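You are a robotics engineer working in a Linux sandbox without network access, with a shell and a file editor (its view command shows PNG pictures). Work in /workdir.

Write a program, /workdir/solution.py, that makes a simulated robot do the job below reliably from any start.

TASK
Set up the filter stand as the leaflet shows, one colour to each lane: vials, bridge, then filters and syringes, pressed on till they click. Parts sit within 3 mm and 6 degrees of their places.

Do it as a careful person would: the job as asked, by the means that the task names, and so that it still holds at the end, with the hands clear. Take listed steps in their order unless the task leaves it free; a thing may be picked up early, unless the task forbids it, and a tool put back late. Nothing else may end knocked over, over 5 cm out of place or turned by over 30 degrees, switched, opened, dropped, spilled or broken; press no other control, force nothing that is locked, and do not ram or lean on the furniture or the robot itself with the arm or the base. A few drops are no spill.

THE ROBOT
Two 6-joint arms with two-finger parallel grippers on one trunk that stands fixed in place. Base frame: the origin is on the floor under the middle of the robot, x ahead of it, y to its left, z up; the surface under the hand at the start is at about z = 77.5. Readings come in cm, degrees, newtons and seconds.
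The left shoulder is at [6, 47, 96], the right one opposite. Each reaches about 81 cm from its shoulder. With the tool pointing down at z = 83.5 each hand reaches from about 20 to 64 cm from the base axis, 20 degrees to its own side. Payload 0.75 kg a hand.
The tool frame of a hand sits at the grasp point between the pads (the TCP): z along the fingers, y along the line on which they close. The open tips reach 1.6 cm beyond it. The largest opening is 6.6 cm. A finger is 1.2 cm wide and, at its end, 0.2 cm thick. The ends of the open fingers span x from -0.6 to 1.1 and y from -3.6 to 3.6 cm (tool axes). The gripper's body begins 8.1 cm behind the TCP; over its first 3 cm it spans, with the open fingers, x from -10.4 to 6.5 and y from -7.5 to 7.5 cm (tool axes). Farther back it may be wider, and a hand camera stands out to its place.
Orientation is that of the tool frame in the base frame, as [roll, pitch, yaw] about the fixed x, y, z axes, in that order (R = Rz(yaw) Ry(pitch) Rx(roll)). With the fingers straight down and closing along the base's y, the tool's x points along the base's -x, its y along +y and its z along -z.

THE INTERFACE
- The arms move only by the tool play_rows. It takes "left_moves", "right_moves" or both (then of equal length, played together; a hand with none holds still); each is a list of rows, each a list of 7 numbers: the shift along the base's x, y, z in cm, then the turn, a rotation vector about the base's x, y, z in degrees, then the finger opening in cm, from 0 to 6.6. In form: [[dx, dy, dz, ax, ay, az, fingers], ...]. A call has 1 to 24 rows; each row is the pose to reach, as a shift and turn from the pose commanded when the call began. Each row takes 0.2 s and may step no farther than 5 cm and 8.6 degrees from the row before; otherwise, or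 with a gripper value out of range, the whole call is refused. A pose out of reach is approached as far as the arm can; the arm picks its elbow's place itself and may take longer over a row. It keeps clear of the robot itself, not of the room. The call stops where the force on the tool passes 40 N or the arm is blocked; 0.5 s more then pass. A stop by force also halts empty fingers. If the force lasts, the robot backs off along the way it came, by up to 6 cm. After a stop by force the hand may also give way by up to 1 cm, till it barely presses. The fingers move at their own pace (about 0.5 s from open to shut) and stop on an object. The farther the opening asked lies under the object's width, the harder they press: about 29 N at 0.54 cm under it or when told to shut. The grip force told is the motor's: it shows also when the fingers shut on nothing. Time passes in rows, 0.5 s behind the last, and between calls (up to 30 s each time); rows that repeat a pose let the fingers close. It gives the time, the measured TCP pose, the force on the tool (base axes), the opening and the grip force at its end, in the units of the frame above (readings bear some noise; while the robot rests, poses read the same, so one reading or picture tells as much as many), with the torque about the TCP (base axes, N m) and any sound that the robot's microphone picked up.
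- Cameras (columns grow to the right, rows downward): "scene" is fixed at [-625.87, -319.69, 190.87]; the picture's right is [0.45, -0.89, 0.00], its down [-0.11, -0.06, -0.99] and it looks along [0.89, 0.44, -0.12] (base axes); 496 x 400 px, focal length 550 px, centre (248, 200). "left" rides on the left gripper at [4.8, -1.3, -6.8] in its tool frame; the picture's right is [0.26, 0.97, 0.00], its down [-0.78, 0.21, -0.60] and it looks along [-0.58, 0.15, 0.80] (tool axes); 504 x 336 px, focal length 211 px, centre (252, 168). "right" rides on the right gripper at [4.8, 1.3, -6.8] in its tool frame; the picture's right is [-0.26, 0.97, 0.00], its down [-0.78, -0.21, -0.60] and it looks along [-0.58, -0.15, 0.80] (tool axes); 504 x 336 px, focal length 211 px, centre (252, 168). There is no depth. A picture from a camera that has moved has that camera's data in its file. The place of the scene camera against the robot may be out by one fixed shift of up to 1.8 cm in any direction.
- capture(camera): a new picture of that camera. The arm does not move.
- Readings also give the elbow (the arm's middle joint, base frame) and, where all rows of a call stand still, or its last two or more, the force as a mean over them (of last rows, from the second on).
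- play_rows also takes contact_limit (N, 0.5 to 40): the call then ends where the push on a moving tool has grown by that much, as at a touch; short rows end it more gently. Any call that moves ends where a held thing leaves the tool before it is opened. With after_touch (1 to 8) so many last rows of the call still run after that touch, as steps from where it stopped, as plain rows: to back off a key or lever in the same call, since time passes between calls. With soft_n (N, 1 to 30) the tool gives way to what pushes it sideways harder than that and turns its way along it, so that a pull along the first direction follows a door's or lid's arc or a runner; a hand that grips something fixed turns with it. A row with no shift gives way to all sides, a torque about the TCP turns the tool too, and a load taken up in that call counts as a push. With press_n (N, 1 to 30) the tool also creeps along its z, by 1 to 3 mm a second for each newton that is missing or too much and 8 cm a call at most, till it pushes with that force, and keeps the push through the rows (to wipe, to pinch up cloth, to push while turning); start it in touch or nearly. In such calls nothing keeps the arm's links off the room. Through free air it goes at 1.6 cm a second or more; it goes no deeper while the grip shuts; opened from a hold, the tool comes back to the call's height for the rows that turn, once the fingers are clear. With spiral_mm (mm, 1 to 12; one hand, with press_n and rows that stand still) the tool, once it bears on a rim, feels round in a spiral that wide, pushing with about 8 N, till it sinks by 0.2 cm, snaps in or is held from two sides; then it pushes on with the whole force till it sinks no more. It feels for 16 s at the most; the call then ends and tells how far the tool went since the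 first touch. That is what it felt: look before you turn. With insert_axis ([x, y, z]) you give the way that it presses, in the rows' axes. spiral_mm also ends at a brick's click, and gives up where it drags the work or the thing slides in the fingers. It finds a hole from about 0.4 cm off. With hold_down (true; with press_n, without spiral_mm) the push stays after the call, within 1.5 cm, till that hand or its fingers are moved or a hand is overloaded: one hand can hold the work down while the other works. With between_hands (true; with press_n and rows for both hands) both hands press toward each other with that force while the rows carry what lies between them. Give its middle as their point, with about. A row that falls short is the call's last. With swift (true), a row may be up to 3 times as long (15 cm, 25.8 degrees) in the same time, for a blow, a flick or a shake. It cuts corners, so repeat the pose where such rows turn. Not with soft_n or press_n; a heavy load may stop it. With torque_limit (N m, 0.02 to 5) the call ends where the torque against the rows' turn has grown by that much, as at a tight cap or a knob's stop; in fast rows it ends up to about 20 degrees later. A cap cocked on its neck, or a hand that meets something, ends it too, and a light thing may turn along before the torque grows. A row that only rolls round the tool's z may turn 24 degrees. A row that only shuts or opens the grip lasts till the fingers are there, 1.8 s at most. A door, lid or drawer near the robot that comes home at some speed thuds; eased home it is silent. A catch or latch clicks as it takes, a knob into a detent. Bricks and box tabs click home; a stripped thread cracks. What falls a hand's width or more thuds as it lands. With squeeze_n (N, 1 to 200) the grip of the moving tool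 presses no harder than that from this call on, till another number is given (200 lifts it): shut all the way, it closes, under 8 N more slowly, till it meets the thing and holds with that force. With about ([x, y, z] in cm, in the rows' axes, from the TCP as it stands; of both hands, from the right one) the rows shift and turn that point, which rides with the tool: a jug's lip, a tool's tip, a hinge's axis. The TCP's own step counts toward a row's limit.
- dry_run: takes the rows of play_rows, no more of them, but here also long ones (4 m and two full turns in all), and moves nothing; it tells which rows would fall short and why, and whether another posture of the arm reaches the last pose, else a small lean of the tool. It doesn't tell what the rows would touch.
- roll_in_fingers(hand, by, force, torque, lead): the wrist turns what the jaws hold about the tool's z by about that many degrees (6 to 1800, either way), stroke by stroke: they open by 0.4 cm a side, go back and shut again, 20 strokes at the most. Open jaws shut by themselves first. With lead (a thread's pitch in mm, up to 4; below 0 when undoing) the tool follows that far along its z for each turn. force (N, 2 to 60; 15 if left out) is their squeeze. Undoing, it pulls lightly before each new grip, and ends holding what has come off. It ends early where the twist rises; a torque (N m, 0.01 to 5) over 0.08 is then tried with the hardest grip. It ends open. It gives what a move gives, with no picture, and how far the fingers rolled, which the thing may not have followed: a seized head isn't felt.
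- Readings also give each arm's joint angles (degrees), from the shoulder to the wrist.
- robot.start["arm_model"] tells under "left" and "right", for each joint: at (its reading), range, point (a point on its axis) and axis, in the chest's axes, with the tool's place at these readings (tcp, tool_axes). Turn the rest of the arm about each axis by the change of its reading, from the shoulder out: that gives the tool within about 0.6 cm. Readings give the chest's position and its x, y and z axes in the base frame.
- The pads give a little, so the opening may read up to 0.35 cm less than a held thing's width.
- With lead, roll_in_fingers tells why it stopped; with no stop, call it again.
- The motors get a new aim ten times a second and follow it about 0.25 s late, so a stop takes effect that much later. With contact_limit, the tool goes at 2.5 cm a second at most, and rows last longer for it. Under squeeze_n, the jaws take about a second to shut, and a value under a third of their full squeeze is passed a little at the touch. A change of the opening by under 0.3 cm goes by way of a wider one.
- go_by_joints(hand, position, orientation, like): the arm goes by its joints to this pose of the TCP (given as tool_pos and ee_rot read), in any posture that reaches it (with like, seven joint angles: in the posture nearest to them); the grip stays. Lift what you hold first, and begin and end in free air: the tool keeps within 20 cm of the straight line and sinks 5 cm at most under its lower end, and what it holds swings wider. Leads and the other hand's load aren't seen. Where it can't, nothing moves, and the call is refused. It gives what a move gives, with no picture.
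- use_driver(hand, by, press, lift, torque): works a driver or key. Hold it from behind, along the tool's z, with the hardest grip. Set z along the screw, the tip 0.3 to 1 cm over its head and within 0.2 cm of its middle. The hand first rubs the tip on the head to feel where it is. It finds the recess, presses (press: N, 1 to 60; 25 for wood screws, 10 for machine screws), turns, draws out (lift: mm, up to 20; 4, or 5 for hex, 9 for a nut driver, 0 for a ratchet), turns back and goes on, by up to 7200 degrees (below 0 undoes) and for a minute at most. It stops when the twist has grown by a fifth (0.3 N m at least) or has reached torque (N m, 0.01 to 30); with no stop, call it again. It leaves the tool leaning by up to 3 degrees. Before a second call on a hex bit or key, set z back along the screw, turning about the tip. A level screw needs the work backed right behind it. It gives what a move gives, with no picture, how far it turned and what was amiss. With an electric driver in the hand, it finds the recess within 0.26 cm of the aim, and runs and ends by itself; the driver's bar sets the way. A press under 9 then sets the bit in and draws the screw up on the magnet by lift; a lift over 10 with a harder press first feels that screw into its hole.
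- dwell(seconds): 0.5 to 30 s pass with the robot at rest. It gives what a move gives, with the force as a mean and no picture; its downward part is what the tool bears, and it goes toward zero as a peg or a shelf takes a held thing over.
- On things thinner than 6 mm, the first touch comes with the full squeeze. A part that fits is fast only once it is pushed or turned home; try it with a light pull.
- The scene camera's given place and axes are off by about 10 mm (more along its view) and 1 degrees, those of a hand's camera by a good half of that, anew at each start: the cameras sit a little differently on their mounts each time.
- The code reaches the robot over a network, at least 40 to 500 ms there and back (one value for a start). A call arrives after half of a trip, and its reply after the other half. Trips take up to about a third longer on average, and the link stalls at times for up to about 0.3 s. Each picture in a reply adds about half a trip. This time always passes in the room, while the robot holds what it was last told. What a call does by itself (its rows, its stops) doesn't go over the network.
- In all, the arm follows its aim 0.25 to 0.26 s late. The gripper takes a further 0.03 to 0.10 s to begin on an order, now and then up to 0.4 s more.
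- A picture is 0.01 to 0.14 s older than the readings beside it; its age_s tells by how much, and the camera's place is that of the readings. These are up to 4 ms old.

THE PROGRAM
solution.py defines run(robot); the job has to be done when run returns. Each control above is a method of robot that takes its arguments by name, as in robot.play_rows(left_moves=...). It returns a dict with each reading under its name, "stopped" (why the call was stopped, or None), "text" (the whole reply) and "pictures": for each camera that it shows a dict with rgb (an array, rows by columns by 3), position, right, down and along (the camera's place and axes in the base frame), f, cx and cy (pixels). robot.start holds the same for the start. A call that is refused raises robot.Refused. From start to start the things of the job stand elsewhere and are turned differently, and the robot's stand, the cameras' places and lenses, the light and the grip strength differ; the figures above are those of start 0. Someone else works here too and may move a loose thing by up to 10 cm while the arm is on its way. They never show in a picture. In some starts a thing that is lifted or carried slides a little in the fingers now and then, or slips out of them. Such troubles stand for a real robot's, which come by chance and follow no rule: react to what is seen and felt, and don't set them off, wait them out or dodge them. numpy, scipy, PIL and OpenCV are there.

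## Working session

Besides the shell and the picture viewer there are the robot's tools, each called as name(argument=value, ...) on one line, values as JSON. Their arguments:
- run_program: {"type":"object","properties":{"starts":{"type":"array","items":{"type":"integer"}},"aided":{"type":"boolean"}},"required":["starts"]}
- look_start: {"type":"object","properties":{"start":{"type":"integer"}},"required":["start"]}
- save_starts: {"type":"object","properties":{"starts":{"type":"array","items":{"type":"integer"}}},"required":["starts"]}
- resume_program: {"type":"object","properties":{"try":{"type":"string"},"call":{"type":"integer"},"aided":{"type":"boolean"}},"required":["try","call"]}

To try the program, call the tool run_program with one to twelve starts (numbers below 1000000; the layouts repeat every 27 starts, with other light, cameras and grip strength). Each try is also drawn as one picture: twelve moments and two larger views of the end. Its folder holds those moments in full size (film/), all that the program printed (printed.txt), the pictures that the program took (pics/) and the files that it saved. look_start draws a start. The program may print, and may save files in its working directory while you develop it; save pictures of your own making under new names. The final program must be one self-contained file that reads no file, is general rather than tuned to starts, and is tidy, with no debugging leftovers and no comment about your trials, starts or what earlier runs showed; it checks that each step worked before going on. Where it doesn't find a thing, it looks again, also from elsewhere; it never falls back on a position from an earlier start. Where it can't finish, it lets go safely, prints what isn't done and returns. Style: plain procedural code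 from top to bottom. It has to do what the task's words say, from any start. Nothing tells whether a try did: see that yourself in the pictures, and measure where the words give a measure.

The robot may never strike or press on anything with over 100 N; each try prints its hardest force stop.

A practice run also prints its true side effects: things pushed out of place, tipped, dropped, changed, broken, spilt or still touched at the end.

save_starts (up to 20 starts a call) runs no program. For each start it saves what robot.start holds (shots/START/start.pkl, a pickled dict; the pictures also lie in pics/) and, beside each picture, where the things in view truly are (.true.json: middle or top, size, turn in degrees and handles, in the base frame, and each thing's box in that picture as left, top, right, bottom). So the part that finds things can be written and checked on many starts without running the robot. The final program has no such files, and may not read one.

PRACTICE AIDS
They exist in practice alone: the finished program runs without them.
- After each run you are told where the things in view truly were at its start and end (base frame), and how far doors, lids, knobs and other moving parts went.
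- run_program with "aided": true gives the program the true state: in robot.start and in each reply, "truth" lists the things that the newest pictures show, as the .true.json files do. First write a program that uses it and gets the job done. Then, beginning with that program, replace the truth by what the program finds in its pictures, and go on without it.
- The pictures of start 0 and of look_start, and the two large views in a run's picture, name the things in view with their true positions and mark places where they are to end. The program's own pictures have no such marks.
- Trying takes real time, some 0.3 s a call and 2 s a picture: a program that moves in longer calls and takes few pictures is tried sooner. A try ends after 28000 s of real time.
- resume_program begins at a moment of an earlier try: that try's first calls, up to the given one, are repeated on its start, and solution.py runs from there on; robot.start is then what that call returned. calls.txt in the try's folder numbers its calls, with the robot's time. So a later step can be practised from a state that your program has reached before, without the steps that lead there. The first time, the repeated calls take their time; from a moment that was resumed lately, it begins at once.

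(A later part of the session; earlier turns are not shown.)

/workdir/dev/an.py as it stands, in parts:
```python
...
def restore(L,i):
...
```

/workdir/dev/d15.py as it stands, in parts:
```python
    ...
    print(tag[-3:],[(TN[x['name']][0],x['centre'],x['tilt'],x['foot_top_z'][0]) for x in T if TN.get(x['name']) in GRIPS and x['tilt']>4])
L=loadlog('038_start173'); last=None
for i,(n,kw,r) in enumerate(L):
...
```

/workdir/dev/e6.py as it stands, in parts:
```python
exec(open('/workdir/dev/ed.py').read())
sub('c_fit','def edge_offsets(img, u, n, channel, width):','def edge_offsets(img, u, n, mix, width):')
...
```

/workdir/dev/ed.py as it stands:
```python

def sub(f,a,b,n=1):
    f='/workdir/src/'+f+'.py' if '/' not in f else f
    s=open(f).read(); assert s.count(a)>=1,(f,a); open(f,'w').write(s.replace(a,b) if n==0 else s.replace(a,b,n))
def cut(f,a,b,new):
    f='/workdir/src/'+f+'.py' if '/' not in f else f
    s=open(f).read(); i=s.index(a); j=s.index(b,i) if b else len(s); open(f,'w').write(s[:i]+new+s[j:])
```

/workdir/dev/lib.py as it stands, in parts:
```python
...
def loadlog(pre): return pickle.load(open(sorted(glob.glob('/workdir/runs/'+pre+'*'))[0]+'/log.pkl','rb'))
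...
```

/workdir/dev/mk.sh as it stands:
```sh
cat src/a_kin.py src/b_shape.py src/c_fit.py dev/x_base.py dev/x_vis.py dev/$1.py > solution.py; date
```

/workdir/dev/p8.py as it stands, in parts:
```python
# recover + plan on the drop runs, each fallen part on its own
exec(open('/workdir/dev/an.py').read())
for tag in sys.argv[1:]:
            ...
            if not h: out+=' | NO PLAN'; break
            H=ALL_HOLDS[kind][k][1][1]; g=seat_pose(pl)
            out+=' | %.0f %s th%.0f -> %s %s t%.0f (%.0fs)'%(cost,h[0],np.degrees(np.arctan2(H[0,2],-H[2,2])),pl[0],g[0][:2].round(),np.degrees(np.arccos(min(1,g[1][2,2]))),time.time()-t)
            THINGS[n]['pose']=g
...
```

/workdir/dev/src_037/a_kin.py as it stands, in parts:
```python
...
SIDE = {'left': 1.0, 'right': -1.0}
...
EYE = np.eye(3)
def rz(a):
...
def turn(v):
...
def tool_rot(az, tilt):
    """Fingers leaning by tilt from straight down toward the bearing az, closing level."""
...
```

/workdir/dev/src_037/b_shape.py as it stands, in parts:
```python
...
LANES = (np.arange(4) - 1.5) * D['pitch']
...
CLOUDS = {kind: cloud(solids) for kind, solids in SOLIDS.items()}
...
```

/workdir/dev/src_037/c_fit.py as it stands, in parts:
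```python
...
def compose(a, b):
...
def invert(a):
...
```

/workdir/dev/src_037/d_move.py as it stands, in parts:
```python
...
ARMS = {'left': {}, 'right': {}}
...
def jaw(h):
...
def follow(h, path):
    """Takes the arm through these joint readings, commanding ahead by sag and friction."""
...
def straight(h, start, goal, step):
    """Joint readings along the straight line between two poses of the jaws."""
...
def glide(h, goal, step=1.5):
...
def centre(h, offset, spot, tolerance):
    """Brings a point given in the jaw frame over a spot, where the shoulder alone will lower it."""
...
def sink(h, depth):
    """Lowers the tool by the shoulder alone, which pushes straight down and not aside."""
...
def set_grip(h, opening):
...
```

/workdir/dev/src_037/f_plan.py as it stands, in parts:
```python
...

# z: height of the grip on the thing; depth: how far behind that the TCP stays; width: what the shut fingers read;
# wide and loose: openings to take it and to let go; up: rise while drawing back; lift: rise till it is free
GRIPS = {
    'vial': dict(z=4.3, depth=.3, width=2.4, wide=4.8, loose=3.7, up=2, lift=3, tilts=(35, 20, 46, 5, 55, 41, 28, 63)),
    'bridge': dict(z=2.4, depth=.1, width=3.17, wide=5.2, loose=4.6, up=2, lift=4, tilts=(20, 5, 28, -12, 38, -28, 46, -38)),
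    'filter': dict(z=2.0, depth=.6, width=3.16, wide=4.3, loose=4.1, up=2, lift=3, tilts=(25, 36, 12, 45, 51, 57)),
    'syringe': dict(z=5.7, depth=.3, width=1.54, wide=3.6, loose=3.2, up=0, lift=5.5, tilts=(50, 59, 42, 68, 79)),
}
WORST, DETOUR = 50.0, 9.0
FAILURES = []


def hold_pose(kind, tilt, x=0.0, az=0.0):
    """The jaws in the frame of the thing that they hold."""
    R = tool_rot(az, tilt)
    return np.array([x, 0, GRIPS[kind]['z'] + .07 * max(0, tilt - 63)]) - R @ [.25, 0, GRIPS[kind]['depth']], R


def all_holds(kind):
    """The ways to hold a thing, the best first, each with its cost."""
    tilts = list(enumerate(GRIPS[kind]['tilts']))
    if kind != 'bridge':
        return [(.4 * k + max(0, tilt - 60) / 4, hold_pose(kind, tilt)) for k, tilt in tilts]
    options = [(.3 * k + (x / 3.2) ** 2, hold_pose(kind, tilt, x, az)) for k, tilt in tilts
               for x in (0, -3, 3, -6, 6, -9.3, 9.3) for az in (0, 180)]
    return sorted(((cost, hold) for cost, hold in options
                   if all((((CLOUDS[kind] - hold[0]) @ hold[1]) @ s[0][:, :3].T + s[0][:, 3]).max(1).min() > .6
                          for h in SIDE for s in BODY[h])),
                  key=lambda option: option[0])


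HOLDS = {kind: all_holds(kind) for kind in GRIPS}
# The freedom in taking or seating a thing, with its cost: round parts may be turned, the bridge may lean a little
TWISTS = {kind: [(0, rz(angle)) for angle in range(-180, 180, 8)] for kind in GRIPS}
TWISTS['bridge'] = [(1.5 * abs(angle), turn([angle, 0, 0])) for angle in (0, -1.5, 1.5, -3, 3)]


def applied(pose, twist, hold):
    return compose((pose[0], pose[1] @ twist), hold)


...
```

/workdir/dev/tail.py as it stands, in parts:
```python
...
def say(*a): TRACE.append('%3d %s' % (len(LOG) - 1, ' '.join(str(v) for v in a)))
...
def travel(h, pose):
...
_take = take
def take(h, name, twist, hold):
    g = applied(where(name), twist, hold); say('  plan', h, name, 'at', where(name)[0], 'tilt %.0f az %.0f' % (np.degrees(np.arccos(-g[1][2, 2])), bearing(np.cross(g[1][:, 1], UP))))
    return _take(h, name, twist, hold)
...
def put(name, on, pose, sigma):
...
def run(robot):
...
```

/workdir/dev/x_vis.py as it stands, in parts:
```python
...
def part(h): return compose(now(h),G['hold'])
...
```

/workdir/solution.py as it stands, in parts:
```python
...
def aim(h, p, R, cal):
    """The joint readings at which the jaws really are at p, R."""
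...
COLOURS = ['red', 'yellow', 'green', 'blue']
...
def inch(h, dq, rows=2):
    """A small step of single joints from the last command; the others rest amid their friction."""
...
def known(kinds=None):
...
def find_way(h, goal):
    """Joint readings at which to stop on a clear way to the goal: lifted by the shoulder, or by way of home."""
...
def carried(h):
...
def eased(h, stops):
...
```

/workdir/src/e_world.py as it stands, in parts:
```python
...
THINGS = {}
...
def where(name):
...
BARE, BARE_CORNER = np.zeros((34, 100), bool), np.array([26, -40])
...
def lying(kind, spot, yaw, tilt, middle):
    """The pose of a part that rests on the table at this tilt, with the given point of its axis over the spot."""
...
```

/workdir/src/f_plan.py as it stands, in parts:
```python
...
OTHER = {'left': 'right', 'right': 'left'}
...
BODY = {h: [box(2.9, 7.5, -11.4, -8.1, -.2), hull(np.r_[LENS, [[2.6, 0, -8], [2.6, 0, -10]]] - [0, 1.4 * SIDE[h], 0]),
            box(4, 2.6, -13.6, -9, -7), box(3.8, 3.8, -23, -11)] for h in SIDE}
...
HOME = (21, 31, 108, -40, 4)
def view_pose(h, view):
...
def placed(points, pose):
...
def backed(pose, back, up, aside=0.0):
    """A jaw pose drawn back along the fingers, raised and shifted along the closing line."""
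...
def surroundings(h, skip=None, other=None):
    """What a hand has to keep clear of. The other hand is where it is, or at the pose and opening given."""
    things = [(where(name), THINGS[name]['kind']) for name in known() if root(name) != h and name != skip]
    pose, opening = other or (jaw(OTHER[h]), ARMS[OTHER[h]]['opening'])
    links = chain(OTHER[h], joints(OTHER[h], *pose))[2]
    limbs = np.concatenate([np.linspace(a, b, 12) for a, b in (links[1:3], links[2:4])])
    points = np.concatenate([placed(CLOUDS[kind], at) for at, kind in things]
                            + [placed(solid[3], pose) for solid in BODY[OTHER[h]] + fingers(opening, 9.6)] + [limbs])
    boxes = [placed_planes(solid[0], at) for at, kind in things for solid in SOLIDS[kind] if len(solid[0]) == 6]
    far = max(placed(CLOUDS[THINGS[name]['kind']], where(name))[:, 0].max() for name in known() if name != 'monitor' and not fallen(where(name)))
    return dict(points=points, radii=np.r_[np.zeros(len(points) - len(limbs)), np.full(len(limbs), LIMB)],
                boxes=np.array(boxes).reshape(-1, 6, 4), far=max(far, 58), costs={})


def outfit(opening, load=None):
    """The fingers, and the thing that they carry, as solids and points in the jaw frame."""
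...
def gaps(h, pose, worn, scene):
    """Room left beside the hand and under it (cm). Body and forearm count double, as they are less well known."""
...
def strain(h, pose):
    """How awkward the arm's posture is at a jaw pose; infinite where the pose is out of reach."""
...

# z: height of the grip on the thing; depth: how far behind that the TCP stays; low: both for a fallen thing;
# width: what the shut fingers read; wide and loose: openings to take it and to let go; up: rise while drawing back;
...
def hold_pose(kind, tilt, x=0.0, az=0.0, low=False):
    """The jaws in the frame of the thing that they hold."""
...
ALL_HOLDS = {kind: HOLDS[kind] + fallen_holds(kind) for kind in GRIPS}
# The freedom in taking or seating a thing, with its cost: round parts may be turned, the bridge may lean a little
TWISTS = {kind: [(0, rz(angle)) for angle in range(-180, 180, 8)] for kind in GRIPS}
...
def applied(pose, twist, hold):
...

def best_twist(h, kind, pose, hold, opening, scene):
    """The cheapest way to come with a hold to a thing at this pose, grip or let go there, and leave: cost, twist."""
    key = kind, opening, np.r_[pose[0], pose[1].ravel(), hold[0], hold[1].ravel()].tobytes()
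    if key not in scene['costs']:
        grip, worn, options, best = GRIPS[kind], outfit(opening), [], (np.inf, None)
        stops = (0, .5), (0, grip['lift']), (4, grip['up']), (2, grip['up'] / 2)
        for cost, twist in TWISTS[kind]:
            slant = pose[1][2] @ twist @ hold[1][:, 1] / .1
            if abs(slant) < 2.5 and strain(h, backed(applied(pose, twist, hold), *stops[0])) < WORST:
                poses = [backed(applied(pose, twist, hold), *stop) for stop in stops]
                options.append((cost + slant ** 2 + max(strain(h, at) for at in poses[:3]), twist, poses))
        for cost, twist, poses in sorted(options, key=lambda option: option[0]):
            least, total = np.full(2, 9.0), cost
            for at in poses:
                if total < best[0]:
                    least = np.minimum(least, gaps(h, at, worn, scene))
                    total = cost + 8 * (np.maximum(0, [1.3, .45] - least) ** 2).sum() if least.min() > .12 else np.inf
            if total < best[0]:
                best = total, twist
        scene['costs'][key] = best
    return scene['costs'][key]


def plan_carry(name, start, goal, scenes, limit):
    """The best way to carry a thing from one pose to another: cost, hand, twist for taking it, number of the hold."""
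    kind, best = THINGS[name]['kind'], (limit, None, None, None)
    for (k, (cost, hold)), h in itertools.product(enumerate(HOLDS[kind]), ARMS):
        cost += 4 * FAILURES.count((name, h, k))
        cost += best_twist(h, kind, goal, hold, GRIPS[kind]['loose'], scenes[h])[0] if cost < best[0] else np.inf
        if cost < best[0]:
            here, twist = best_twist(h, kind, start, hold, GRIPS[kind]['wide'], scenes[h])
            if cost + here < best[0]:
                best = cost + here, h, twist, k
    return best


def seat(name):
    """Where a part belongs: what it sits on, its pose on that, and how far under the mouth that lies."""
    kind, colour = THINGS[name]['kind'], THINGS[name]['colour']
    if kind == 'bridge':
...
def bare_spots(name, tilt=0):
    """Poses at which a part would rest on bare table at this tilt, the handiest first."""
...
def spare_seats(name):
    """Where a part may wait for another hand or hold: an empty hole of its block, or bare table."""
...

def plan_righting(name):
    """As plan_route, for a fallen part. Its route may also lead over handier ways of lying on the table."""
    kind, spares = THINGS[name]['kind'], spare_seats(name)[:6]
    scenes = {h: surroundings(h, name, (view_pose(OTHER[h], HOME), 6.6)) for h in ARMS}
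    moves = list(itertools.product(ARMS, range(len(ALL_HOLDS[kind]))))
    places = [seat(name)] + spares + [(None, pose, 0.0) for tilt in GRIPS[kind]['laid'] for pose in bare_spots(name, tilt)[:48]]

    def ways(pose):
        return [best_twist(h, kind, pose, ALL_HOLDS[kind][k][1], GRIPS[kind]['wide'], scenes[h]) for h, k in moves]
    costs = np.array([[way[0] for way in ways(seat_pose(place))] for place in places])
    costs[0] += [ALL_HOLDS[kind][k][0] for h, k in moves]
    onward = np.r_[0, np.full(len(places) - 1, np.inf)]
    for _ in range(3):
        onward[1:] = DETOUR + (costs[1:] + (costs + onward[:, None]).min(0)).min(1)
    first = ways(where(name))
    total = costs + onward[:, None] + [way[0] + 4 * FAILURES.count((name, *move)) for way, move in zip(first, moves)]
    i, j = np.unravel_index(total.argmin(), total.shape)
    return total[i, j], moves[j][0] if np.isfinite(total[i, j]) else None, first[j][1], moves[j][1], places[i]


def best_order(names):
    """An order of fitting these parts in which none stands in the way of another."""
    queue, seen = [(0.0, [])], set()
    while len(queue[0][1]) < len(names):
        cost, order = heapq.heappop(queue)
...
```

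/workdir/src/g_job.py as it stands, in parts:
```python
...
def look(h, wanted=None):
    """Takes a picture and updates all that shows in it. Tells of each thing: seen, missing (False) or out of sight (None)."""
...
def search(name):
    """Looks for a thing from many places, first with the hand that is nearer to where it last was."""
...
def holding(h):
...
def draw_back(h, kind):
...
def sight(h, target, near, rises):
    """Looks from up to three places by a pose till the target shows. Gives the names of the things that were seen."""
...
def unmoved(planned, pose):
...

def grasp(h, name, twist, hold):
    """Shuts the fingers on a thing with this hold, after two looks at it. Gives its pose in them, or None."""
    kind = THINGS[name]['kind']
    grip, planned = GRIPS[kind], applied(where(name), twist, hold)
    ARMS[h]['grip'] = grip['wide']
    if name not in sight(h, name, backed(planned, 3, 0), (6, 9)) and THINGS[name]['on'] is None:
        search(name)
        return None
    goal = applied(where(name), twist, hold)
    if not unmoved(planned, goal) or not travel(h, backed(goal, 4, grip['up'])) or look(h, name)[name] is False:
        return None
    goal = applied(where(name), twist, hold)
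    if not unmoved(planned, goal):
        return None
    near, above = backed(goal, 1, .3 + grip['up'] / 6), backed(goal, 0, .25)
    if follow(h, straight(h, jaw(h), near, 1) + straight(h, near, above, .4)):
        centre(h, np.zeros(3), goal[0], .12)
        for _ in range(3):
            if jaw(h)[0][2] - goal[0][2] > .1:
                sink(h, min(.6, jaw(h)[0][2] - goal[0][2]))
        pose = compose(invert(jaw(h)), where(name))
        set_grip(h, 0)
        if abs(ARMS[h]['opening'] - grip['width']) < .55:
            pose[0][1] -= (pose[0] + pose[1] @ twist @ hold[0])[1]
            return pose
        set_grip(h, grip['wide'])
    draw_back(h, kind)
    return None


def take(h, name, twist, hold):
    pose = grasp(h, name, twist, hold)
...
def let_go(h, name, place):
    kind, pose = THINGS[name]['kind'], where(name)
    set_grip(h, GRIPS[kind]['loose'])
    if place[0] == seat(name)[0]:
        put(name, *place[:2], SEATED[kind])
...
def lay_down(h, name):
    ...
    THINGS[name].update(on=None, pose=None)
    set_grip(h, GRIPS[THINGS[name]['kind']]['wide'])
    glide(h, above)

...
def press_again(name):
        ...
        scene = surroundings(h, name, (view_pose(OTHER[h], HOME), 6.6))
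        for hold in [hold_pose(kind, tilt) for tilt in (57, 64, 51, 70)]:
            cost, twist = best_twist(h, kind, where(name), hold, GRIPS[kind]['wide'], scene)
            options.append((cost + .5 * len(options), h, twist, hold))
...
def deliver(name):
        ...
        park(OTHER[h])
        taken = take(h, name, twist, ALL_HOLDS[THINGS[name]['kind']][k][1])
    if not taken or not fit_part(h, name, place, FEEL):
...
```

View /workdir/view/a.png

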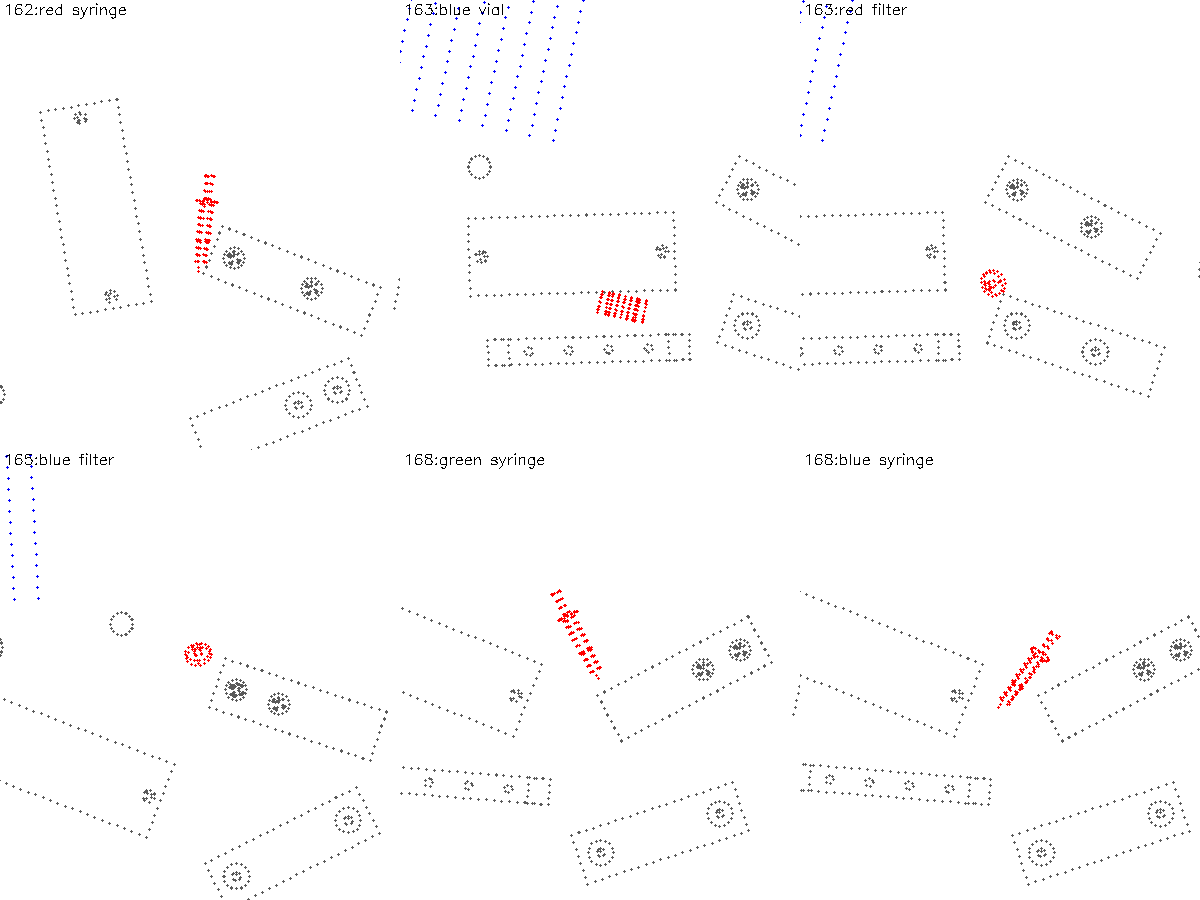

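```bash
cd /workdir && python - <<'E'
exec(open('/workdir/dev/ed.py').read())
f='f_plan'
cut(f,"# z: height of the grip","# The freedom in taking",'''# z: height of the grip on the thing; depth: how far behind that the TCP stays; width: what the shut fingers read;
# wide and loose: openings to take it and to let go; up: rise while drawing back; lift: rise till it is free;
# laid: the tilts at which a fallen thing may be laid down again
GRIPS = {
    'vial': dict(z=4.3, depth=.3, width=2.4, wide=4.8, loose=3.7, up=2, lift=3,
                 tilts=(35, 20, 46, 5, 55, 41, 28, 63), laid=(93,)),
    'bridge': dict(z=2.4, depth=.1, width=3.17, wide=5.2, loose=4.6, up=2, lift=4,
                   tilts=(20, 5, 28, -12, 38, -28, 46, -38), laid=(90,)),
    'filter': dict(z=2.0, depth=.6, width=3.16, wide=4.3, loose=4.1, up=2, lift=3,
                   tilts=(25, 36, 12, 45, 51, 57), laid=(35, 60, 141)),
    'syringe': dict(z=5.7, depth=.3, width=1.54, wide=3.6, loose=3.2, up=0, lift=5.5,
                    tilts=(50, 59, 42, 68, 79), laid=(87,)),
}
# Grips on a fallen thing, all but the first only for getting it out of a tight place: point, turn, depth, width, wide
FALLEN_GRIPS = {
    'vial': [([0, 0, 3.9], EYE, .75, 2.5, 4.6), ([0, 0, 1.6], EYE, .75, 2.6, 3.8), ([0, 0, 2.9], turn([90, 0, 0]), .75, 5.5, 6.6)],
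    'bridge': [([x, 0, 3.3], rz(90), 1.1, .85, 2.8) for x in LANES[1:3]],
    'filter': [([0, 0, 1.45], EYE, .8, 3.16, 4.3), ([0, 0, 2.4], EYE, 1.2, .85, 2.2)],
    'syringe': [([0, 0, 5.9], EYE, 1.0, 1.54, 3.4), ([0, 0, 2.5], EYE, 1.0, 1.54, 2.7), ([0, 0, 10.5], EYE, 1.1, .9, 2.2)],
}
WORST, DETOUR = 50.0, 9.0
FAILURES = []


def make_hold(cost, tilt, point, R, depth, width, wide):
    """A way to hold a thing: the cost of fitting it so, the jaws' pose in its frame, and the openings."""
    R = R @ tool_rot(0, tilt)
    return dict(cost=cost, pose=(point - R @ [.25, 0, depth], R), width=width, wide=wide)


def upright_hold(kind, tilt, cost=0.0, x=0.0, az=0.0):
    grip = GRIPS[kind]
    return make_hold(cost, tilt, [x, 0, grip['z'] + .07 * max(0, tilt - 63)], rz(az), grip['depth'], grip['width'], grip['wide'])


def roomy(kind, holds):
    """Those holds in which the thing doesn't touch the hand's body, the best first."""
    def room(hold):
        points = placed(CLOUDS[kind], invert(hold['pose']))
        return min((points @ solid[0][:, :3].T + solid[0][:, 3]).max(1).min() for h in SIDE for solid in BODY[h])
    return sorted((hold for hold in holds if room(hold) > .6), key=lambda hold: hold['cost'])


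def upright_holds(kind):
    tilts = list(enumerate(GRIPS[kind]['tilts']))
    if kind != 'bridge':
        return [upright_hold(kind, tilt, .4 * k + max(0, tilt - 60) / 4) for k, tilt in tilts]
    return roomy(kind, [upright_hold(kind, tilt, .3 * k + (x / 3.2) ** 2, x, az) for k, tilt in tilts
                        for x in (0, -3, 3, -6, 6, -9.3, 9.3) for az in (0, 180)])


def fallen_holds(kind):
    least, most = min(GRIPS[kind]['tilts']), max(GRIPS[kind]['tilts'])
    return roomy(kind, [make_hold(np.inf if k or kind == 'bridge' else 2 + abs(tilt - np.clip(tilt, least, most)) / 4, tilt, *grip)
                        for k, grip in enumerate(FALLEN_GRIPS[kind]) for tilt in range(-175, 180, 10)])


HOLDS = {kind: upright_holds(kind) for kind in GRIPS}
ALL_HOLDS = {kind: HOLDS[kind] + fallen_holds(kind) for kind in GRIPS}
''')
cut(f,"def best_twist(","def seat(",'''def best_twist(h, kind, pose, hold, opening, scene):
    """The cheapest way to come with a hold to a thing at this pose, grip or let go there, and leave: cost, twist."""
    key = kind, opening, np.r_[pose[0], pose[1].ravel(), hold[0], hold[1].ravel()].tobytes()
    if key not in scene['costs']:
        grip, options, best = GRIPS[kind], [], (np.inf, None)
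        stops = (0, .5), (0, grip['lift']), (4, grip['up']), (2, grip['up'] / 2)
        for cost, twist in TWISTS[kind]:
            jaws = applied(pose, twist, hold)
            if abs(jaws[1][2, 1]) < .25 and jaws[1][2, 2] < .3 and strain(h, backed(jaws, *stops[0])) < WORST:
                poses = [backed(jaws, *stop) for stop in stops]
                options.append((cost + 100 * jaws[1][2, 1] ** 2 + max(strain(h, at) for at in poses[:3]), twist, poses))
        worn = outfit(opening) if options else None
        for cost, twist, poses in sorted(options, key=lambda option: option[0]):
            least, total = np.full(2, 9.0), cost
            for at in poses:
                if total < best[0]:
                    least = np.minimum(least, gaps(h, at, worn, scene))
                    total = cost + 8 * (np.maximum(0, [1.3, .45] - least) ** 2).sum() if least.min() > scene['least'] else np.inf
            if total < best[0]:
                best = total, twist
        scene['costs'][key] = best
    return scene['costs'][key]


def plan_carry(name, start, goal, scenes, limit):
    """The best way to carry a thing from one pose to another: cost, hand, twist for taking it, number of the hold."""
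    kind, best = THINGS[name]['kind'], (limit, None, None, None)
    for (k, hold), h in itertools.product(enumerate(HOLDS[kind]), ARMS):
        cost = hold['cost'] + 4 * FAILURES.count((name, h, k))
        cost += best_twist(h, kind, goal, hold['pose'], GRIPS[kind]['loose'], scenes[h])[0] if cost < best[0] else np.inf
        if cost < best[0]:
            here, twist = best_twist(h, kind, start, hold['pose'], hold['wide'], scenes[h])
            if cost + here < best[0]:
                best = cost + here, h, twist, k
    return best


''')
sub(f,"far=max(far, 58), costs={})","far=max(far, 58), least=.12, costs={})")
cut(f,"def plan_righting(","def best_order(",'''def plan_righting(name):
    """As plan_route, for a fallen part. Its route may also lead over handier ways of lying on the table."""
    kind, holds = THINGS[name]['kind'], ALL_HOLDS[THINGS[name]['kind']]
    scenes = {h: surroundings(h, name, (view_pose(OTHER[h], HOME), 6.6)) for h in ARMS}
    first = {}
    for (k, hold), h in itertools.product(enumerate(holds), ARMS):
        cost, twist = best_twist(h, kind, where(name), hold['pose'], hold['wide'], dict(scenes[h], least=-.1, costs={}))
        first[h, k] = cost + 4 * FAILURES.count((name, h, k)) + 6 * np.isinf(hold['cost']), twist
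    moves = [(h, k) for rank, (h, k) in enumerate(sorted(first, key=lambda move: first[move][0]))
             if rank < 20 or holds[k]['cost'] < np.inf or kind == 'bridge']
    places = [seat(name)] + spare_seats(name)[:36 if kind == 'bridge' else 4]
    places += [(None, pose, 0.0) for tilt in GRIPS[kind]['laid'] for pose in bare_spots(name, tilt)[:48]]
    costs = np.array([[best_twist(h, kind, pose, holds[k]['pose'], holds[k]['wide'], scenes[h])[0] for h, k in moves]
                      for pose in map(seat_pose, places)])
    costs[0] += [holds[k]['cost'] for h, k in moves]
    onward = np.r_[0, np.full(len(places) - 1, np.inf)]
    for _ in range(3):
        onward[1:] = DETOUR + (costs[1:] + (costs + onward[:, None]).min(0)).min(1)
    total = costs + onward[:, None] + [first[move][0] for move in moves]
    i, j = np.unravel_index(total.argmin(), total.shape)
    return total[i, j], moves[j][0] if total[i, j] < np.inf else None, first[moves[j]][1], moves[j][1], places[i]


''')
f='g_job'
cut(f,"def grasp(","def take(",'''def grasp(h, name, twist, hold):
    """Shuts the fingers on a thing with this hold, after two looks at it. Gives its pose in them, or None."""
    kind = THINGS[name]['kind']
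    grip, planned = GRIPS[kind], applied(where(name), twist, hold['pose'])
    ARMS[h]['grip'] = hold['wide']
    if name not in sight(h, name, backed(planned, 3, 0), (6, 9)) and THINGS[name]['on'] is None:
        search(name)
        return None
    goal = applied(where(name), twist, hold['pose'])
    if not unmoved(planned, goal) or not travel(h, backed(goal, 4, grip['up'])) or look(h, name)[name] is False:
        return None
    goal = applied(where(name), twist, hold['pose'])
    if not unmoved(planned, goal):
        return None
    near, above = backed(goal, 1, .3 + grip['up'] / 6), backed(goal, 0, .25)
    if follow(h, straight(h, jaw(h), near, 1) + straight(h, near, above, .4)):
        centre(h, np.zeros(3), goal[0], .12)
        for _ in range(3):
            if jaw(h)[0][2] - goal[0][2] > .1:
                sink(h, min(.6, jaw(h)[0][2] - goal[0][2]))
        pose = compose(invert(jaw(h)), where(name))
        set_grip(h, 0)
        if holding(h) and abs(ARMS[h]['opening'] - hold['width']) < .55:
            pose[0][1] -= applied(pose, twist, hold['pose'])[0][1]
            return pose
        set_grip(h, hold['wide'])
    draw_back(h, kind)
    return None


''')
sub(f,"    set_grip(h, GRIPS[kind]['loose'])\n","    set_grip(h, min(6.6, ARMS[h]['opening'] + GRIPS[kind]['loose'] - GRIPS[kind]['width']))\n")
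sub(f,"""        for hold in [hold_pose(kind, tilt) for tilt in (57, 64, 51, 70)]:
            cost, twist = best_twist(h, kind, where(name), hold, GRIPS[kind]['wide'], scene)""","""        for hold in [upright_hold(kind, tilt) for tilt in (57, 64, 51, 70)]:
            cost, twist = best_twist(h, kind, where(name), hold['pose'], hold['wide'], scene)""")
sub(f,"ALL_HOLDS[THINGS[name]['kind']][k][1])","ALL_HOLDS[THINGS[name]['kind']][k])")
sub(f,"    set_grip(h, GRIPS[THINGS[name]['kind']]['wide'])\n    glide(h, above)","    set_grip(h, min(6.6, max(4, ARMS[h]['opening'] + 2)))\n    glide(h, above)")
sub('/workdir/dev/tail.py',"applied(where(name), twist, hold)","applied(where(name), twist, hold['pose'])")
sub('/workdir/dev/tail.py',"> 800","> 1500")
sub('/workdir/dev/p8.py',"ALL_HOLDS[kind][k][1][1]","ALL_HOLDS[kind][k]['pose'][1]")
sub('/workdir/dev/p8.py',"out+=' | %.0f %s th%.0f","out+=' | w%.1f'%ALL_HOLDS[kind][k]['wide']+' %.0f %s th%.0f")
E
grep -n "loose'\]" src/*.py | cut -c1-170
cat > /tmp/prof.py <<'E'
exec(open('/workdir/dev/an.py').read())
import cProfile,pstats
L=loadlog('038_start173'); j=restore(L,len(L)-1); BARE[:]=L[j][2]['belief'][3]
put('green filter',None,lying('filter',np.array([50,-9.]),30,141,1.45),np.zeros(6)); put('bridge',*seat('bridge')[:2],np.zeros(6))
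cProfile.run("print(plan_righting('green filter')[:2])",'/tmp/prof'); pstats.Stats('/tmp/prof').sort_stats('cumtime').print_stats(16)
E
python /tmp/prof.py | cut -c1-150 | tail -26
```

```text
src/f_plan.py:186:        cost += best_twist(h, kind, goal, hold['pose'], GRIPS[kind]['loose'], scenes[h])[0] if cost < best[0] else np.inf
src/g_job.py:209:    set_grip(h, min(6.6, ARMS[h]['opening'] + GRIPS[kind]['loose'] - GRIPS[kind]['width']))
src/g_job.py:225:        twist = best_twist(h, kind, seat_pose(place), invert(THINGS[name]['pose']), GRIPS[kind]['loose'], surroundings(h))[1]
src/g_job.py:277:              if best_twist(h, kind, seat_pose(place), invert(THINGS[name]['pose']), GRIPS[kind]['loose'], scene)[1] is not None)
src/g_job.py:361:    left = [name for kind in GRIPS for name in unfinished(kind)] + ['a joint that popped loose'] * (open_joints() > 0)
Thu Dec 24 03:28:18 2026    /tmp/prof

         20913297 function calls (20913006 primitive calls) in 48.105 seconds

   Ordered by: cumulative time
   List reduced from 160 to 16 due to restriction <16>

   ncalls  tottime  percall  cumtime  percall filename:lineno(function)
        1    0.000    0.000   48.105   48.105 {built-in method builtins.exec}
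        1    0.003    0.003   48.104   48.104 <string>:1(<module>)
        1    0.064    0.064   48.101   48.101 /workdir/src/f_plan.py:256(plan_righting)
    13680    0.894    0.000   47.561    0.003 /workdir/src/f_plan.py:157(best_twist)
   176035    1.623    0.000   19.021    0.000 /workdir/src/f_plan.py:75(strain)
    27051    5.134    0.000   18.113    0.001 /workdir/src/f_plan.py:59(gaps)
  1061077    9.914    0.000    9.914    0.000 {method 'reduce' of 'numpy.ufunc' objects}
   203088    4.267    0.000    9.310    0.000 /workdir/src/a_kin.py:80(joints)
   203088    3.313    0.000    9.147    0.000 /workdir/src/a_kin.py:58(chain)
   176035    1.140    0.000    9.026    0.000 /workdir/src/a_kin.py:95(loads)
    26651    0.036    0.000    8.995    0.000 {built-in method builtins.max}
   106588    0.051    0.000    8.958    0.000 /workdir/src/f_plan.py:167(<genexpr>)
   237044    0.104    0.000    8.119    0.000 {method 'max' of 'numpy.ndarray' objects}
     5152    0.034    0.000    5.850    0.001 /workdir/src/f_plan.py:48(outfit)
     5154    0.035    0.000    5.737    0.001 /workdir/src/b_shape.py:155(fingers)
```

```bash
cd /workdir && python - <<'E'
exec(open('/workdir/dev/ed.py').read())
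sub('f_plan',"""[([x, 0, 3.3], rz(90), 1.1, .85, 2.8) for x in LANES[1:3]],""","""[([x, 0, 3.3], rz(az), 1.1, .85, 2.8) for x in LANES[1:3] for az in (-90, 90)],""")
E
cat > dev/x19.py <<'E'


# ---- dev only: lets chosen parts go in mid-carry
DROP = {}
_travel0 = travel
def travel(h, pose):
    if 'rng' not in DROP and 'stand' in known():
        rng = DROP['rng'] = np.random.default_rng(int(abs(where('stand')[0][0]) * 1000))
        DROP['names'] = [COLOURS[rng.integers(4)] + ' ' + kind for kind in DROP_KINDS if kind != 'bridge'] + ['bridge'] * ('bridge' in DROP_KINDS)
    name = carried(h)
    if name in DROP.get('names', []):
        DROP['names'].remove(name)
        stops = find_way(h, aim(h, *pose, ARMS[h]['cal']))
        if stops:
            path = eased(h, stops); n = max(1, int(len(path) * DROP['rng'].uniform(.05, .9)))
            follow(h, path[:n]); say('DROP', name, where(name)[0])
            ARMS[h]['grip'] = ARMS[h]['opening'] + 1.0; inch(h, np.zeros(6), 4); set_grip(h, 0)
            ARMS[h].update(command=ARMS[h]['q'].copy(), lead=np.zeros(6), exact=False)
            return False
    return _travel0(h, pose)
E
cat mk.sh dev/s.sh; (cat src/*.py; echo "DROP_KINDS = ('vial', 'filter', 'syringe')"; cat dev/x19.py dev/tail.py) > solution.py; python -c "exec(open('solution.py').read())"
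```

```text
#!/bin/sh
cd /workdir; cat src/*.py > solution.py; [ "$1" = final ] || cat dev/tail.py >> solution.py; python3 -c "compile(open('solution.py').read(),'s','exec')"
#!/bin/bash
grep -v "plan_route\|best_order" /workdir/runs/*$1/trace.txt | awk -v a=$2 -v b=$3 '$1>=a && $1<=b' | grep -v "deliver -> None" | sed 's/  */ /g; s/look right/lr/; s/look left/ll/' | cut -c1-150| tr '\n' '|'; echo
```

run_program(starts=[189,190,191,192,194,195,196,197], aided=true)

```text
start 189: the program ran to its end; ended at 1514 s after 884 calls; force stops 0; side effects: none; picture: runs/039_start189/film.png
truly, at the start (base frame, cm): filter stand middle [59.4, 15.6, 82.5], turned 9.0 degrees; port bridge middle [27.5, 21.3, 79.3], turned 100.0 degrees; collecting vial middle [28.6, 42.9, 80.3], turned 114.0 degrees; collecting vial middle [36.0, 28.6, 80.3], turned -139.0 degrees; collecting vial middle [50.9, 30.3, 80.3], turned -89.0 degrees; collecting vial middle [31.6, 52.0, 80.3], turned -123.0 degrees; disc filter middle [32.7, -4.7, 79.9], turned -69.0 degrees; sample syringe middle [47.1, -16.1, 84.4], turned -112.0 degrees; disc filter middle [36.3, -14.4, 79.9], turned -69.0 degrees; sample syringe middle [49.1, -11.3, 84.4], turned -112.0 degrees; disc filter middle [30.9, 0.2, 79.9], turned -69.0 degrees; sample syringe middle [52.9, -1.6, 84.4], turned -112.0 degrees; disc filter middle [34.5, -9.5, 79.9], turned -69.0 degrees; sample syringe middle [51.0, -6.4, 84.4], turned -112.0 degrees; filter block middle [33.6, -7.1, 78.5], turned -69.0 degrees; syringe block middle [50.0, -8.9, 79.9], turned -112.0 degrees
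truly, at the end (base frame, cm): filter stand middle [59.2, 16.1, 82.5], turned 7.0 degrees; port bridge middle [59.2, 16.1, 86.4], turned 7.0 degrees; collecting vial middle [51.8, 15.1, 81.0], turned 91.0 degrees; collecting vial middle [56.8, 15.7, 81.0], turned 48.0 degrees; collecting vial middle [61.7, 16.3, 81.0], turned 12.0 degrees; collecting vial middle [66.7, 17.0, 81.0], turned -39.0 degrees; disc filter middle [51.8, 15.2, 88.9], turned 167.0 degrees; sample syringe middle [68.5, 10.9, 78.6], turned -73.0 degrees; disc filter middle [56.8, 15.8, 88.9], turned -55.0 degrees; sample syringe middle [56.8, 15.8, 95.7], turned -99.0 degrees; disc filter middle [61.7, 16.4, 88.9], turned -75.0 degrees; sample syringe middle [61.7, 16.4, 95.7], turned -108.0 degrees; disc filter middle [66.7, 17.0, 88.9], turned -71.0 degrees; sample syringe middle [66.7, 17.0, 95.7], turned -139.0 degrees; monitor middle [49.4, -41.6, 95.5], turned -102.0 degrees; filter block middle [33.6, -7.1, 78.5], turned -70.0 degrees
Not fitted: red syringe
calls 885 cpu 391 heard ['thud', 'snap', 'snap', 'snap', 'snap', 'snap, pop', 'snap', 'snap', 'pop', 'snap', 'snap, pop', 'snap']

start 190: the program ran to its end; ended at 1002 s after 445 calls; force stops 0; side effects: fs filter green on the floor; picture: runs/039_start190/film.png
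truly, at the start (base frame, cm): filter stand middle [52.9, -1.4, 82.5], turned -89.0 degrees; port bridge middle [40.9, -3.4, 79.3], turned 91.0 degrees; collecting vial middle [65.3, -8.8, 80.3], turned 138.0 degrees; collecting vial middle [37.9, 39.5, 80.3], turned 170.0 degrees; collecting vial middle [63.8, 10.1, 80.3], turned -159.0 degrees; collecting vial middle [34.5, 2.4, 80.3], turned 142.0 degrees; disc filter middle [42.2, -28.1, 79.9], turned -109.0 degrees; sample syringe middle [53.7, -37.3, 84.4], turned -117.0 degrees; disc filter middle [38.9, -37.9, 79.9], turned -109.0 degrees; sample syringe middle [56.1, -32.6, 84.4], turned -117.0 degrees; disc filter middle [43.8, -23.2, 79.9], turned -109.0 degrees; sample syringe middle [60.8, -23.4, 84.4], turned -117.0 degrees; disc filter middle [40.5, -33.0, 79.9], turned -109.0 degrees; sample syringe middle [58.5, -28.0, 84.4], turned -117.0 degrees; vial tray middle [49.0, 27.0, 78.1], turned -90.0 degrees; filter block middle [41.4, -30.6, 78.5], turned -109.0 degrees
truly, at the end (base frame, cm): filter stand middle [52.9, -1.4, 82.5], turned -89.0 degrees; port bridge middle [52.9, -1.4, 86.4], turned -89.0 degrees; collecting vial middle [52.7, 6.2, 81.0], turned -154.0 degrees; collecting vial middle [52.8, 1.2, 81.0], turned 7.0 degrees; collecting vial middle [52.9, -3.8, 81.0], turned -123.0 degrees; collecting vial middle [53.1, -8.8, 81.0], turned 177.0 degrees; disc filter middle [52.7, 6.1, 88.9], turned -1.0 degrees; sample syringe middle [53.7, -37.3, 84.4], turned -117.0 degrees; disc filter middle [52.8, 1.1, 88.9], turned 23.0 degrees; sample syringe middle [56.1, -32.6, 84.4], turned -117.0 degrees; sample syringe middle [60.8, -23.4, 84.4], turned -117.0 degrees; disc filter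 middle [53.1, -8.9, 88.9], turned -1.0 degrees; sample syringe middle [58.5, -28.0, 84.4], turned -117.0 degrees; filter block middle [41.4, -30.6, 78.5], turned -109.0 degrees; vial tray middle [49.0, 27.0, 78.1], turned -90.0 degrees
Not fitted: green filter, red syringe, yellow syringe, green syringe, blue syringe
calls 446 cpu 98 heard ['thud', 'thud, thud', 'snap', 'snap', 'snap']

start 191: the simulator could not run this start; take another

start 192: the program ran to its end; ended at 1038 s after 505 calls; force stops 0; side effects: none; picture: runs/039_start192/film.png
truly, at the start (base frame, cm): filter stand middle [45.8, 24.5, 82.5], turned -111.0 degrees; port bridge middle [29.1, 36.9, 79.3], turned 105.0 degrees; collecting vial middle [45.0, 63.2, 80.3], turned -80.0 degrees; collecting vial middle [60.3, 33.6, 80.3], turned -176.0 degrees; collecting vial middle [45.7, 43.4, 80.3], turned 140.0 degrees; collecting vial middle [63.3, 17.4, 80.3], turned 72.0 degrees; sample syringe middle [51.9, -7.2, 84.4], turned -108.0 degrees; sample syringe middle [55.1, 2.7, 84.4], turned -108.0 degrees; sample syringe middle [53.5, -2.2, 84.4], turned -108.0 degrees; monitor middle [49.4, -41.7, 95.5], turned -102.0 degrees; vial tray middle [44.0, 52.0, 78.1], turned -90.0 degrees; syringe block middle [52.7, -4.7, 79.9], turned -108.0 degrees
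truly, at the end (base frame, cm): filter stand middle [45.8, 24.5, 82.5], turned -111.0 degrees; port bridge middle [45.8, 24.4, 86.4], turned -111.0 degrees; collecting vial middle [46.6, 26.7, 81.0], turned -35.0 degrees; collecting vial middle [44.9, 22.1, 81.0], turned 113.0 degrees; collecting vial middle [43.1, 17.4, 81.0], turned -97.0 degrees; sample syringe middle [55.9, 16.4, 78.6], turned -103.0 degrees; disc filter middle [46.7, 26.8, 88.9], turned -177.0 degrees; sample syringe middle [46.7, 26.8, 95.7], turned 177.0 degrees; disc filter middle [44.9, 22.1, 88.9], turned -179.0 degrees; sample syringe middle [44.9, 22.1, 95.7], turned -149.0 degrees; disc filter middle [43.2, 17.4, 88.9], turned 7.0 degrees; sample syringe middle [43.2, 17.4, 95.7], turned 1.0 degrees; monitor middle [49.4, -41.7, 95.5], turned -102.0 degrees; filter block middle [35.4, -4.2, 78.5], turned -63.0 degrees; vial tray middle [44.0, 52.0, 78.1], turned -90.0 degrees
Not fitted: red syringe
calls 506 cpu 355 heard ['snap', 'thud', 'snap', 'snap', 'snap', 'snap, pop', 'snap', 'snap', 'snap, pop', 'snap', 'thud']

start 194: the program ran to its end; ended at 743 s after 334 calls; force stops 0; side effects: none; picture: runs/039_start194/film.png
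truly, at the start (base frame, cm): filter stand middle [45.5, -2.0, 82.5], turned -97.0 degrees; port bridge middle [32.3, -7.4, 79.3], turned -90.0 degrees; collecting vial middle [52.8, 30.3, 80.3], turned -63.0 degrees; disc filter middle [37.8, -32.5, 79.9], turned -127.0 degrees; sample syringe middle [52.3, -45.8, 84.4], turned -97.0 degrees; disc filter middle [31.6, -40.9, 79.9], turned -127.0 degrees; sample syringe middle [52.9, -40.7, 84.4], turned -97.0 degrees; disc filter middle [40.9, -28.4, 79.9], turned -127.0 degrees; sample syringe middle [54.3, -30.4, 84.4], turned -97.0 degrees; disc filter middle [34.7, -36.7, 79.9], turned -127.0 degrees; sample syringe middle [53.6, -35.5, 84.4], turned -97.0 degrees; filter block middle [36.2, -34.6, 78.5], turned -127.0 degrees; syringe block middle [53.3, -38.1, 79.9], turned -97.0 degrees; monitor middle [49.4, -71.6, 95.5], turned -102.0 degrees
truly, at the end (base frame, cm): filter stand middle [45.5, -2.0, 82.5], turned -97.0 degrees; port bridge middle [45.4, -2.1, 86.4], turned -97.0 degrees; collecting vial middle [46.4, 5.4, 81.0], turned -140.0 degrees; collecting vial middle [45.8, 0.4, 81.0], turned 35.0 degrees; collecting vial middle [45.2, -4.6, 81.0], turned 69.0 degrees; collecting vial middle [44.6, -9.5, 81.0], turned -104.0 degrees; disc filter middle [64.2, -15.6, 78.7], turned -178.0 degrees; sample syringe middle [52.3, -45.8, 84.4], turned -97.0 degrees; disc filter middle [45.7, 0.4, 88.9], turned 28.0 degrees; sample syringe middle [52.9, -40.7, 84.4], turned -97.0 degrees; disc filter middle [45.1, -4.6, 88.9], turned -172.0 degrees; disc filter middle [44.5, -9.5, 88.9], turned 12.0 degrees; filter block middle [36.2, -34.6, 78.5], turned -127.0 degrees; vial tray middle [44.0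, 22.0, 78.1], turned -90.0 degrees; syringe block middle [53.3, -38.1, 79.9], turned -97.0 degrees
Not fitted: red filter, red syringe, yellow syringe, green syringe, blue syringe
calls 335 cpu 196 heard ['snap', 'snap', 'thud', 'snap']

start 195: the program ran to its end; ended at 1531 s after 792 calls; force stops 0; side effects: none; picture: runs/039_start195/film.png
truly, at the start (base frame, cm): filter stand middle [58.2, 19.0, 82.5], turned -111.0 degrees; port bridge middle [43.0, 16.8, 79.3], turned -94.0 degrees; collecting vial middle [33.0, 16.4, 80.3], turned -30.0 degrees; collecting vial middle [30.5, 46.9, 80.3], turned 57.0 degrees; collecting vial middle [41.8, 45.9, 80.3], turned 58.0 degrees; disc filter middle [36.2, -7.2, 79.9], turned -71.0 degrees; sample syringe middle [52.6, -5.7, 84.4], turned -62.0 degrees; monitor middle [54.4, -46.6, 95.5], turned -102.0 degrees; filter block middle [37.1, -9.7, 78.5], turned -71.0 degrees; vial tray middle [56.2, 50.1, 78.1], turned -124.0 degrees
truly, at the end (base frame, cm): filter stand middle [58.2, 18.9, 82.5], turned -111.0 degrees; port bridge middle [58.2, 18.9, 86.4], turned -111.0 degrees; collecting vial middle [60.9, 26.0, 81.0], turned -12.0 degrees; collecting vial middle [59.1, 21.2, 81.0], turned -131.0 degrees; disc filter middle [60.9, 25.9, 88.9], turned -67.0 degrees; sample syringe middle [60.9, 25.9, 95.7], turned -90.0 degrees; disc filter middle [59.1, 21.2, 88.9], turned -106.0 degrees; sample syringe middle [59.1, 21.2, 95.7], turned -67.0 degrees; disc filter middle [57.3, 16.6, 88.9], turned -28.0 degrees; sample syringe middle [57.3, 16.6, 95.7], turned -1.0 degrees; disc filter middle [55.5, 11.9, 88.9], turned -8.0 degrees; sample syringe middle [55.5, 11.9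, 95.7], turned 9.0 degrees; monitor middle [54.4, -46.6, 95.5], turned -102.0 degrees; filter block middle [37.0, -9.6, 78.5], turned -71.0 degrees
The filter stand is set up.
calls 793 cpu 344 heard ['snap', 'snap', 'snap', 'snap', 'pop', 'snap', 'snap', 'snap', 'snap', 'snap']

start 196: the program ran to its end; ended at 456 s after 209 calls; force stops 0; side effects: none; picture: runs/039_start196/film.png
truly, at the start (base frame, cm): filter stand middle [55.0, 3.0, 82.5], turned 128.0 degrees; port bridge middle [39.7, -0.4, 79.3], turned -90.0 degrees; collecting vial middle [57.9, 30.6, 80.7], turned -50.0 degrees; collecting vial middle [32.6, 13.0, 80.3], turned -165.0 degrees; collecting vial middle [31.7, 21.6, 80.3], turned -139.0 degrees; collecting vial middle [40.1, 32.7, 80.3], turned 46.0 degrees; disc filter middle [39.3, -27.7, 79.9], turned -72.0 degrees; sample syringe middle [71.7, -35.6, 84.4], turned -64.0 degrees; disc filter middle [42.5, -37.6, 79.9], turned -72.0 degrees; sample syringe middle [69.4, -30.9, 84.4], turned -64.0 degrees; disc filter middle [37.7, -22.8, 79.9], turned -72.0 degrees; sample syringe middle [65.0, -21.5, 84.4], turned -64.0 degrees; disc filter middle [40.9, -32.7, 79.9], turned -72.0 degrees; sample syringe middle [67.2, -26.2, 84.4], turned -64.0 degrees; filter block middle [40.1, -30.2, 78.5], turned -72.0 degrees; vial tray middle [54.3, 27.6, 78.1], turned -109.0 degrees
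truly, at the end (base frame, cm): filter stand middle [55.0, 3.0, 82.5], turned 128.0 degrees; port bridge middle [39.7, -0.5, 79.3], turned -90.0 degrees; collecting vial middle [59.5, -3.0, 81.0], turned 17.0 degrees; collecting vial middle [29.1, 8.2, 78.8], turned 80.0 degrees; collecting vial middle [53.5, 5.0, 81.0], turned -7.0 degrees; collecting vial middle [50.4, 9.0, 81.0], turned 137.0 degrees; disc filter middle [39.3, -27.7, 79.9], turned -72.0 degrees; sample syringe middle [71.7, -35.6, 84.4], turned -64.0 degrees; disc filter middle [42.5, -37.6, 79.9], turned -72.0 degrees; sample syringe middle [69.4, -30.9, 84.4], turned -64.0 degrees; disc filter middle [37.7, -22.8, 79.9], turned -72.0 degrees; sample syringe middle [65.0, -21.5, 84.4], turned -64.0 degrees; disc filter middle [40.9, -32.7, 79.9], turned -72.0 degrees; sample syringe middle [67.2, -26.2, 84.4], turned -64.0 degrees; filter block middle [40.1, -30.2, 78.5], turned -72.0 degrees
Not fitted: yellow vial, bridge, red filter, yellow filter, green filter, blue filter, red syringe, yellow syringe, green syringe, blue syringe
calls 210 cpu 111 heard []

start 197: the program ran to its end; ended at 1115 s after 605 calls; force stops 0; side effects: none; picture: runs/039_start197/film.png
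truly, at the start (base frame, cm): filter stand middle [50.7, -8.7, 82.5], turned -94.0 degrees; port bridge middle [28.9, -12.5, 79.3], turned 108.0 degrees; collecting vial middle [34.1, 11.0, 80.3], turned -168.0 degrees; collecting vial middle [27.1, 6.0, 80.3], turned 54.0 degrees; collecting vial middle [44.7, 13.3, 80.7], turned 164.0 degrees; collecting vial middle [59.7, 10.2, 80.3], turned 177.0 degrees; disc filter middle [42.4, -38.5, 79.9], turned -101.0 degrees; sample syringe middle [61.3, -47.6, 84.4], turned -74.0 degrees; disc filter middle [40.4, -48.7, 79.9], turned -101.0 degrees; sample syringe middle [59.8, -42.6, 84.4], turned -74.0 degrees; disc filter middle [43.5, -33.4, 79.9], turned -101.0 degrees; sample syringe middle [56.9, -32.6, 84.4], turned -74.0 degrees; disc filter middle [41.4, -43.6, 79.9], turned -101.0 degrees; sample syringe middle [58.4, -37.6, 84.4], turned -74.0 degrees; filter block middle [41.9, -41.1, 78.5], turned -101.0 degrees; vial tray middle [44.0, 17.0, 78.1], turned -90.0 degrees
truly, at the end (base frame, cm): filter stand middle [50.7, -8.7, 82.5], turned -94.0 degrees; port bridge middle [50.7, -8.8, 86.4], turned -94.0 degrees; collecting vial middle [51.3, -1.3, 81.0], turned 173.0 degrees; collecting vial middle [50.8, -6.3, 81.0], turned 131.0 degrees; collecting vial middle [50.5, -11.2, 81.0], turned 138.0 degrees; collecting vial middle [50.0, -16.3, 81.0], turned 46.0 degrees; disc filter middle [51.3, -1.3, 88.9], turned 176.0 degrees; sample syringe middle [51.3, -1.3, 95.7], turned 11.0 degrees; disc filter middle [50.9, -6.3, 88.9], turned 7.0 degrees; sample syringe middle [50.9, -6.3, 95.7], turned -13.0 degrees; disc filter middle [50.5, -11.3, 88.9], turned 87.0 degrees; sample syringe middle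 [72.3, -38.9, 78.6], turned 144.0 degrees; disc filter middle [50.1, -16.3, 88.9], turned -17.0 degrees; sample syringe middle [50.1, -16.3, 95.7], turned -38.0 degrees; filter block middle [41.8, -41.1, 78.5], turned -101.0 degrees; vial tray middle [44.0, 17.0, 78.1], turned -90.0 degrees
Not fitted: green syringe
calls 606 cpu 166 heard ['snap', 'snap', 'snap', 'snap', 'snap, pop', 'snap', 'snap', 'snap']
```

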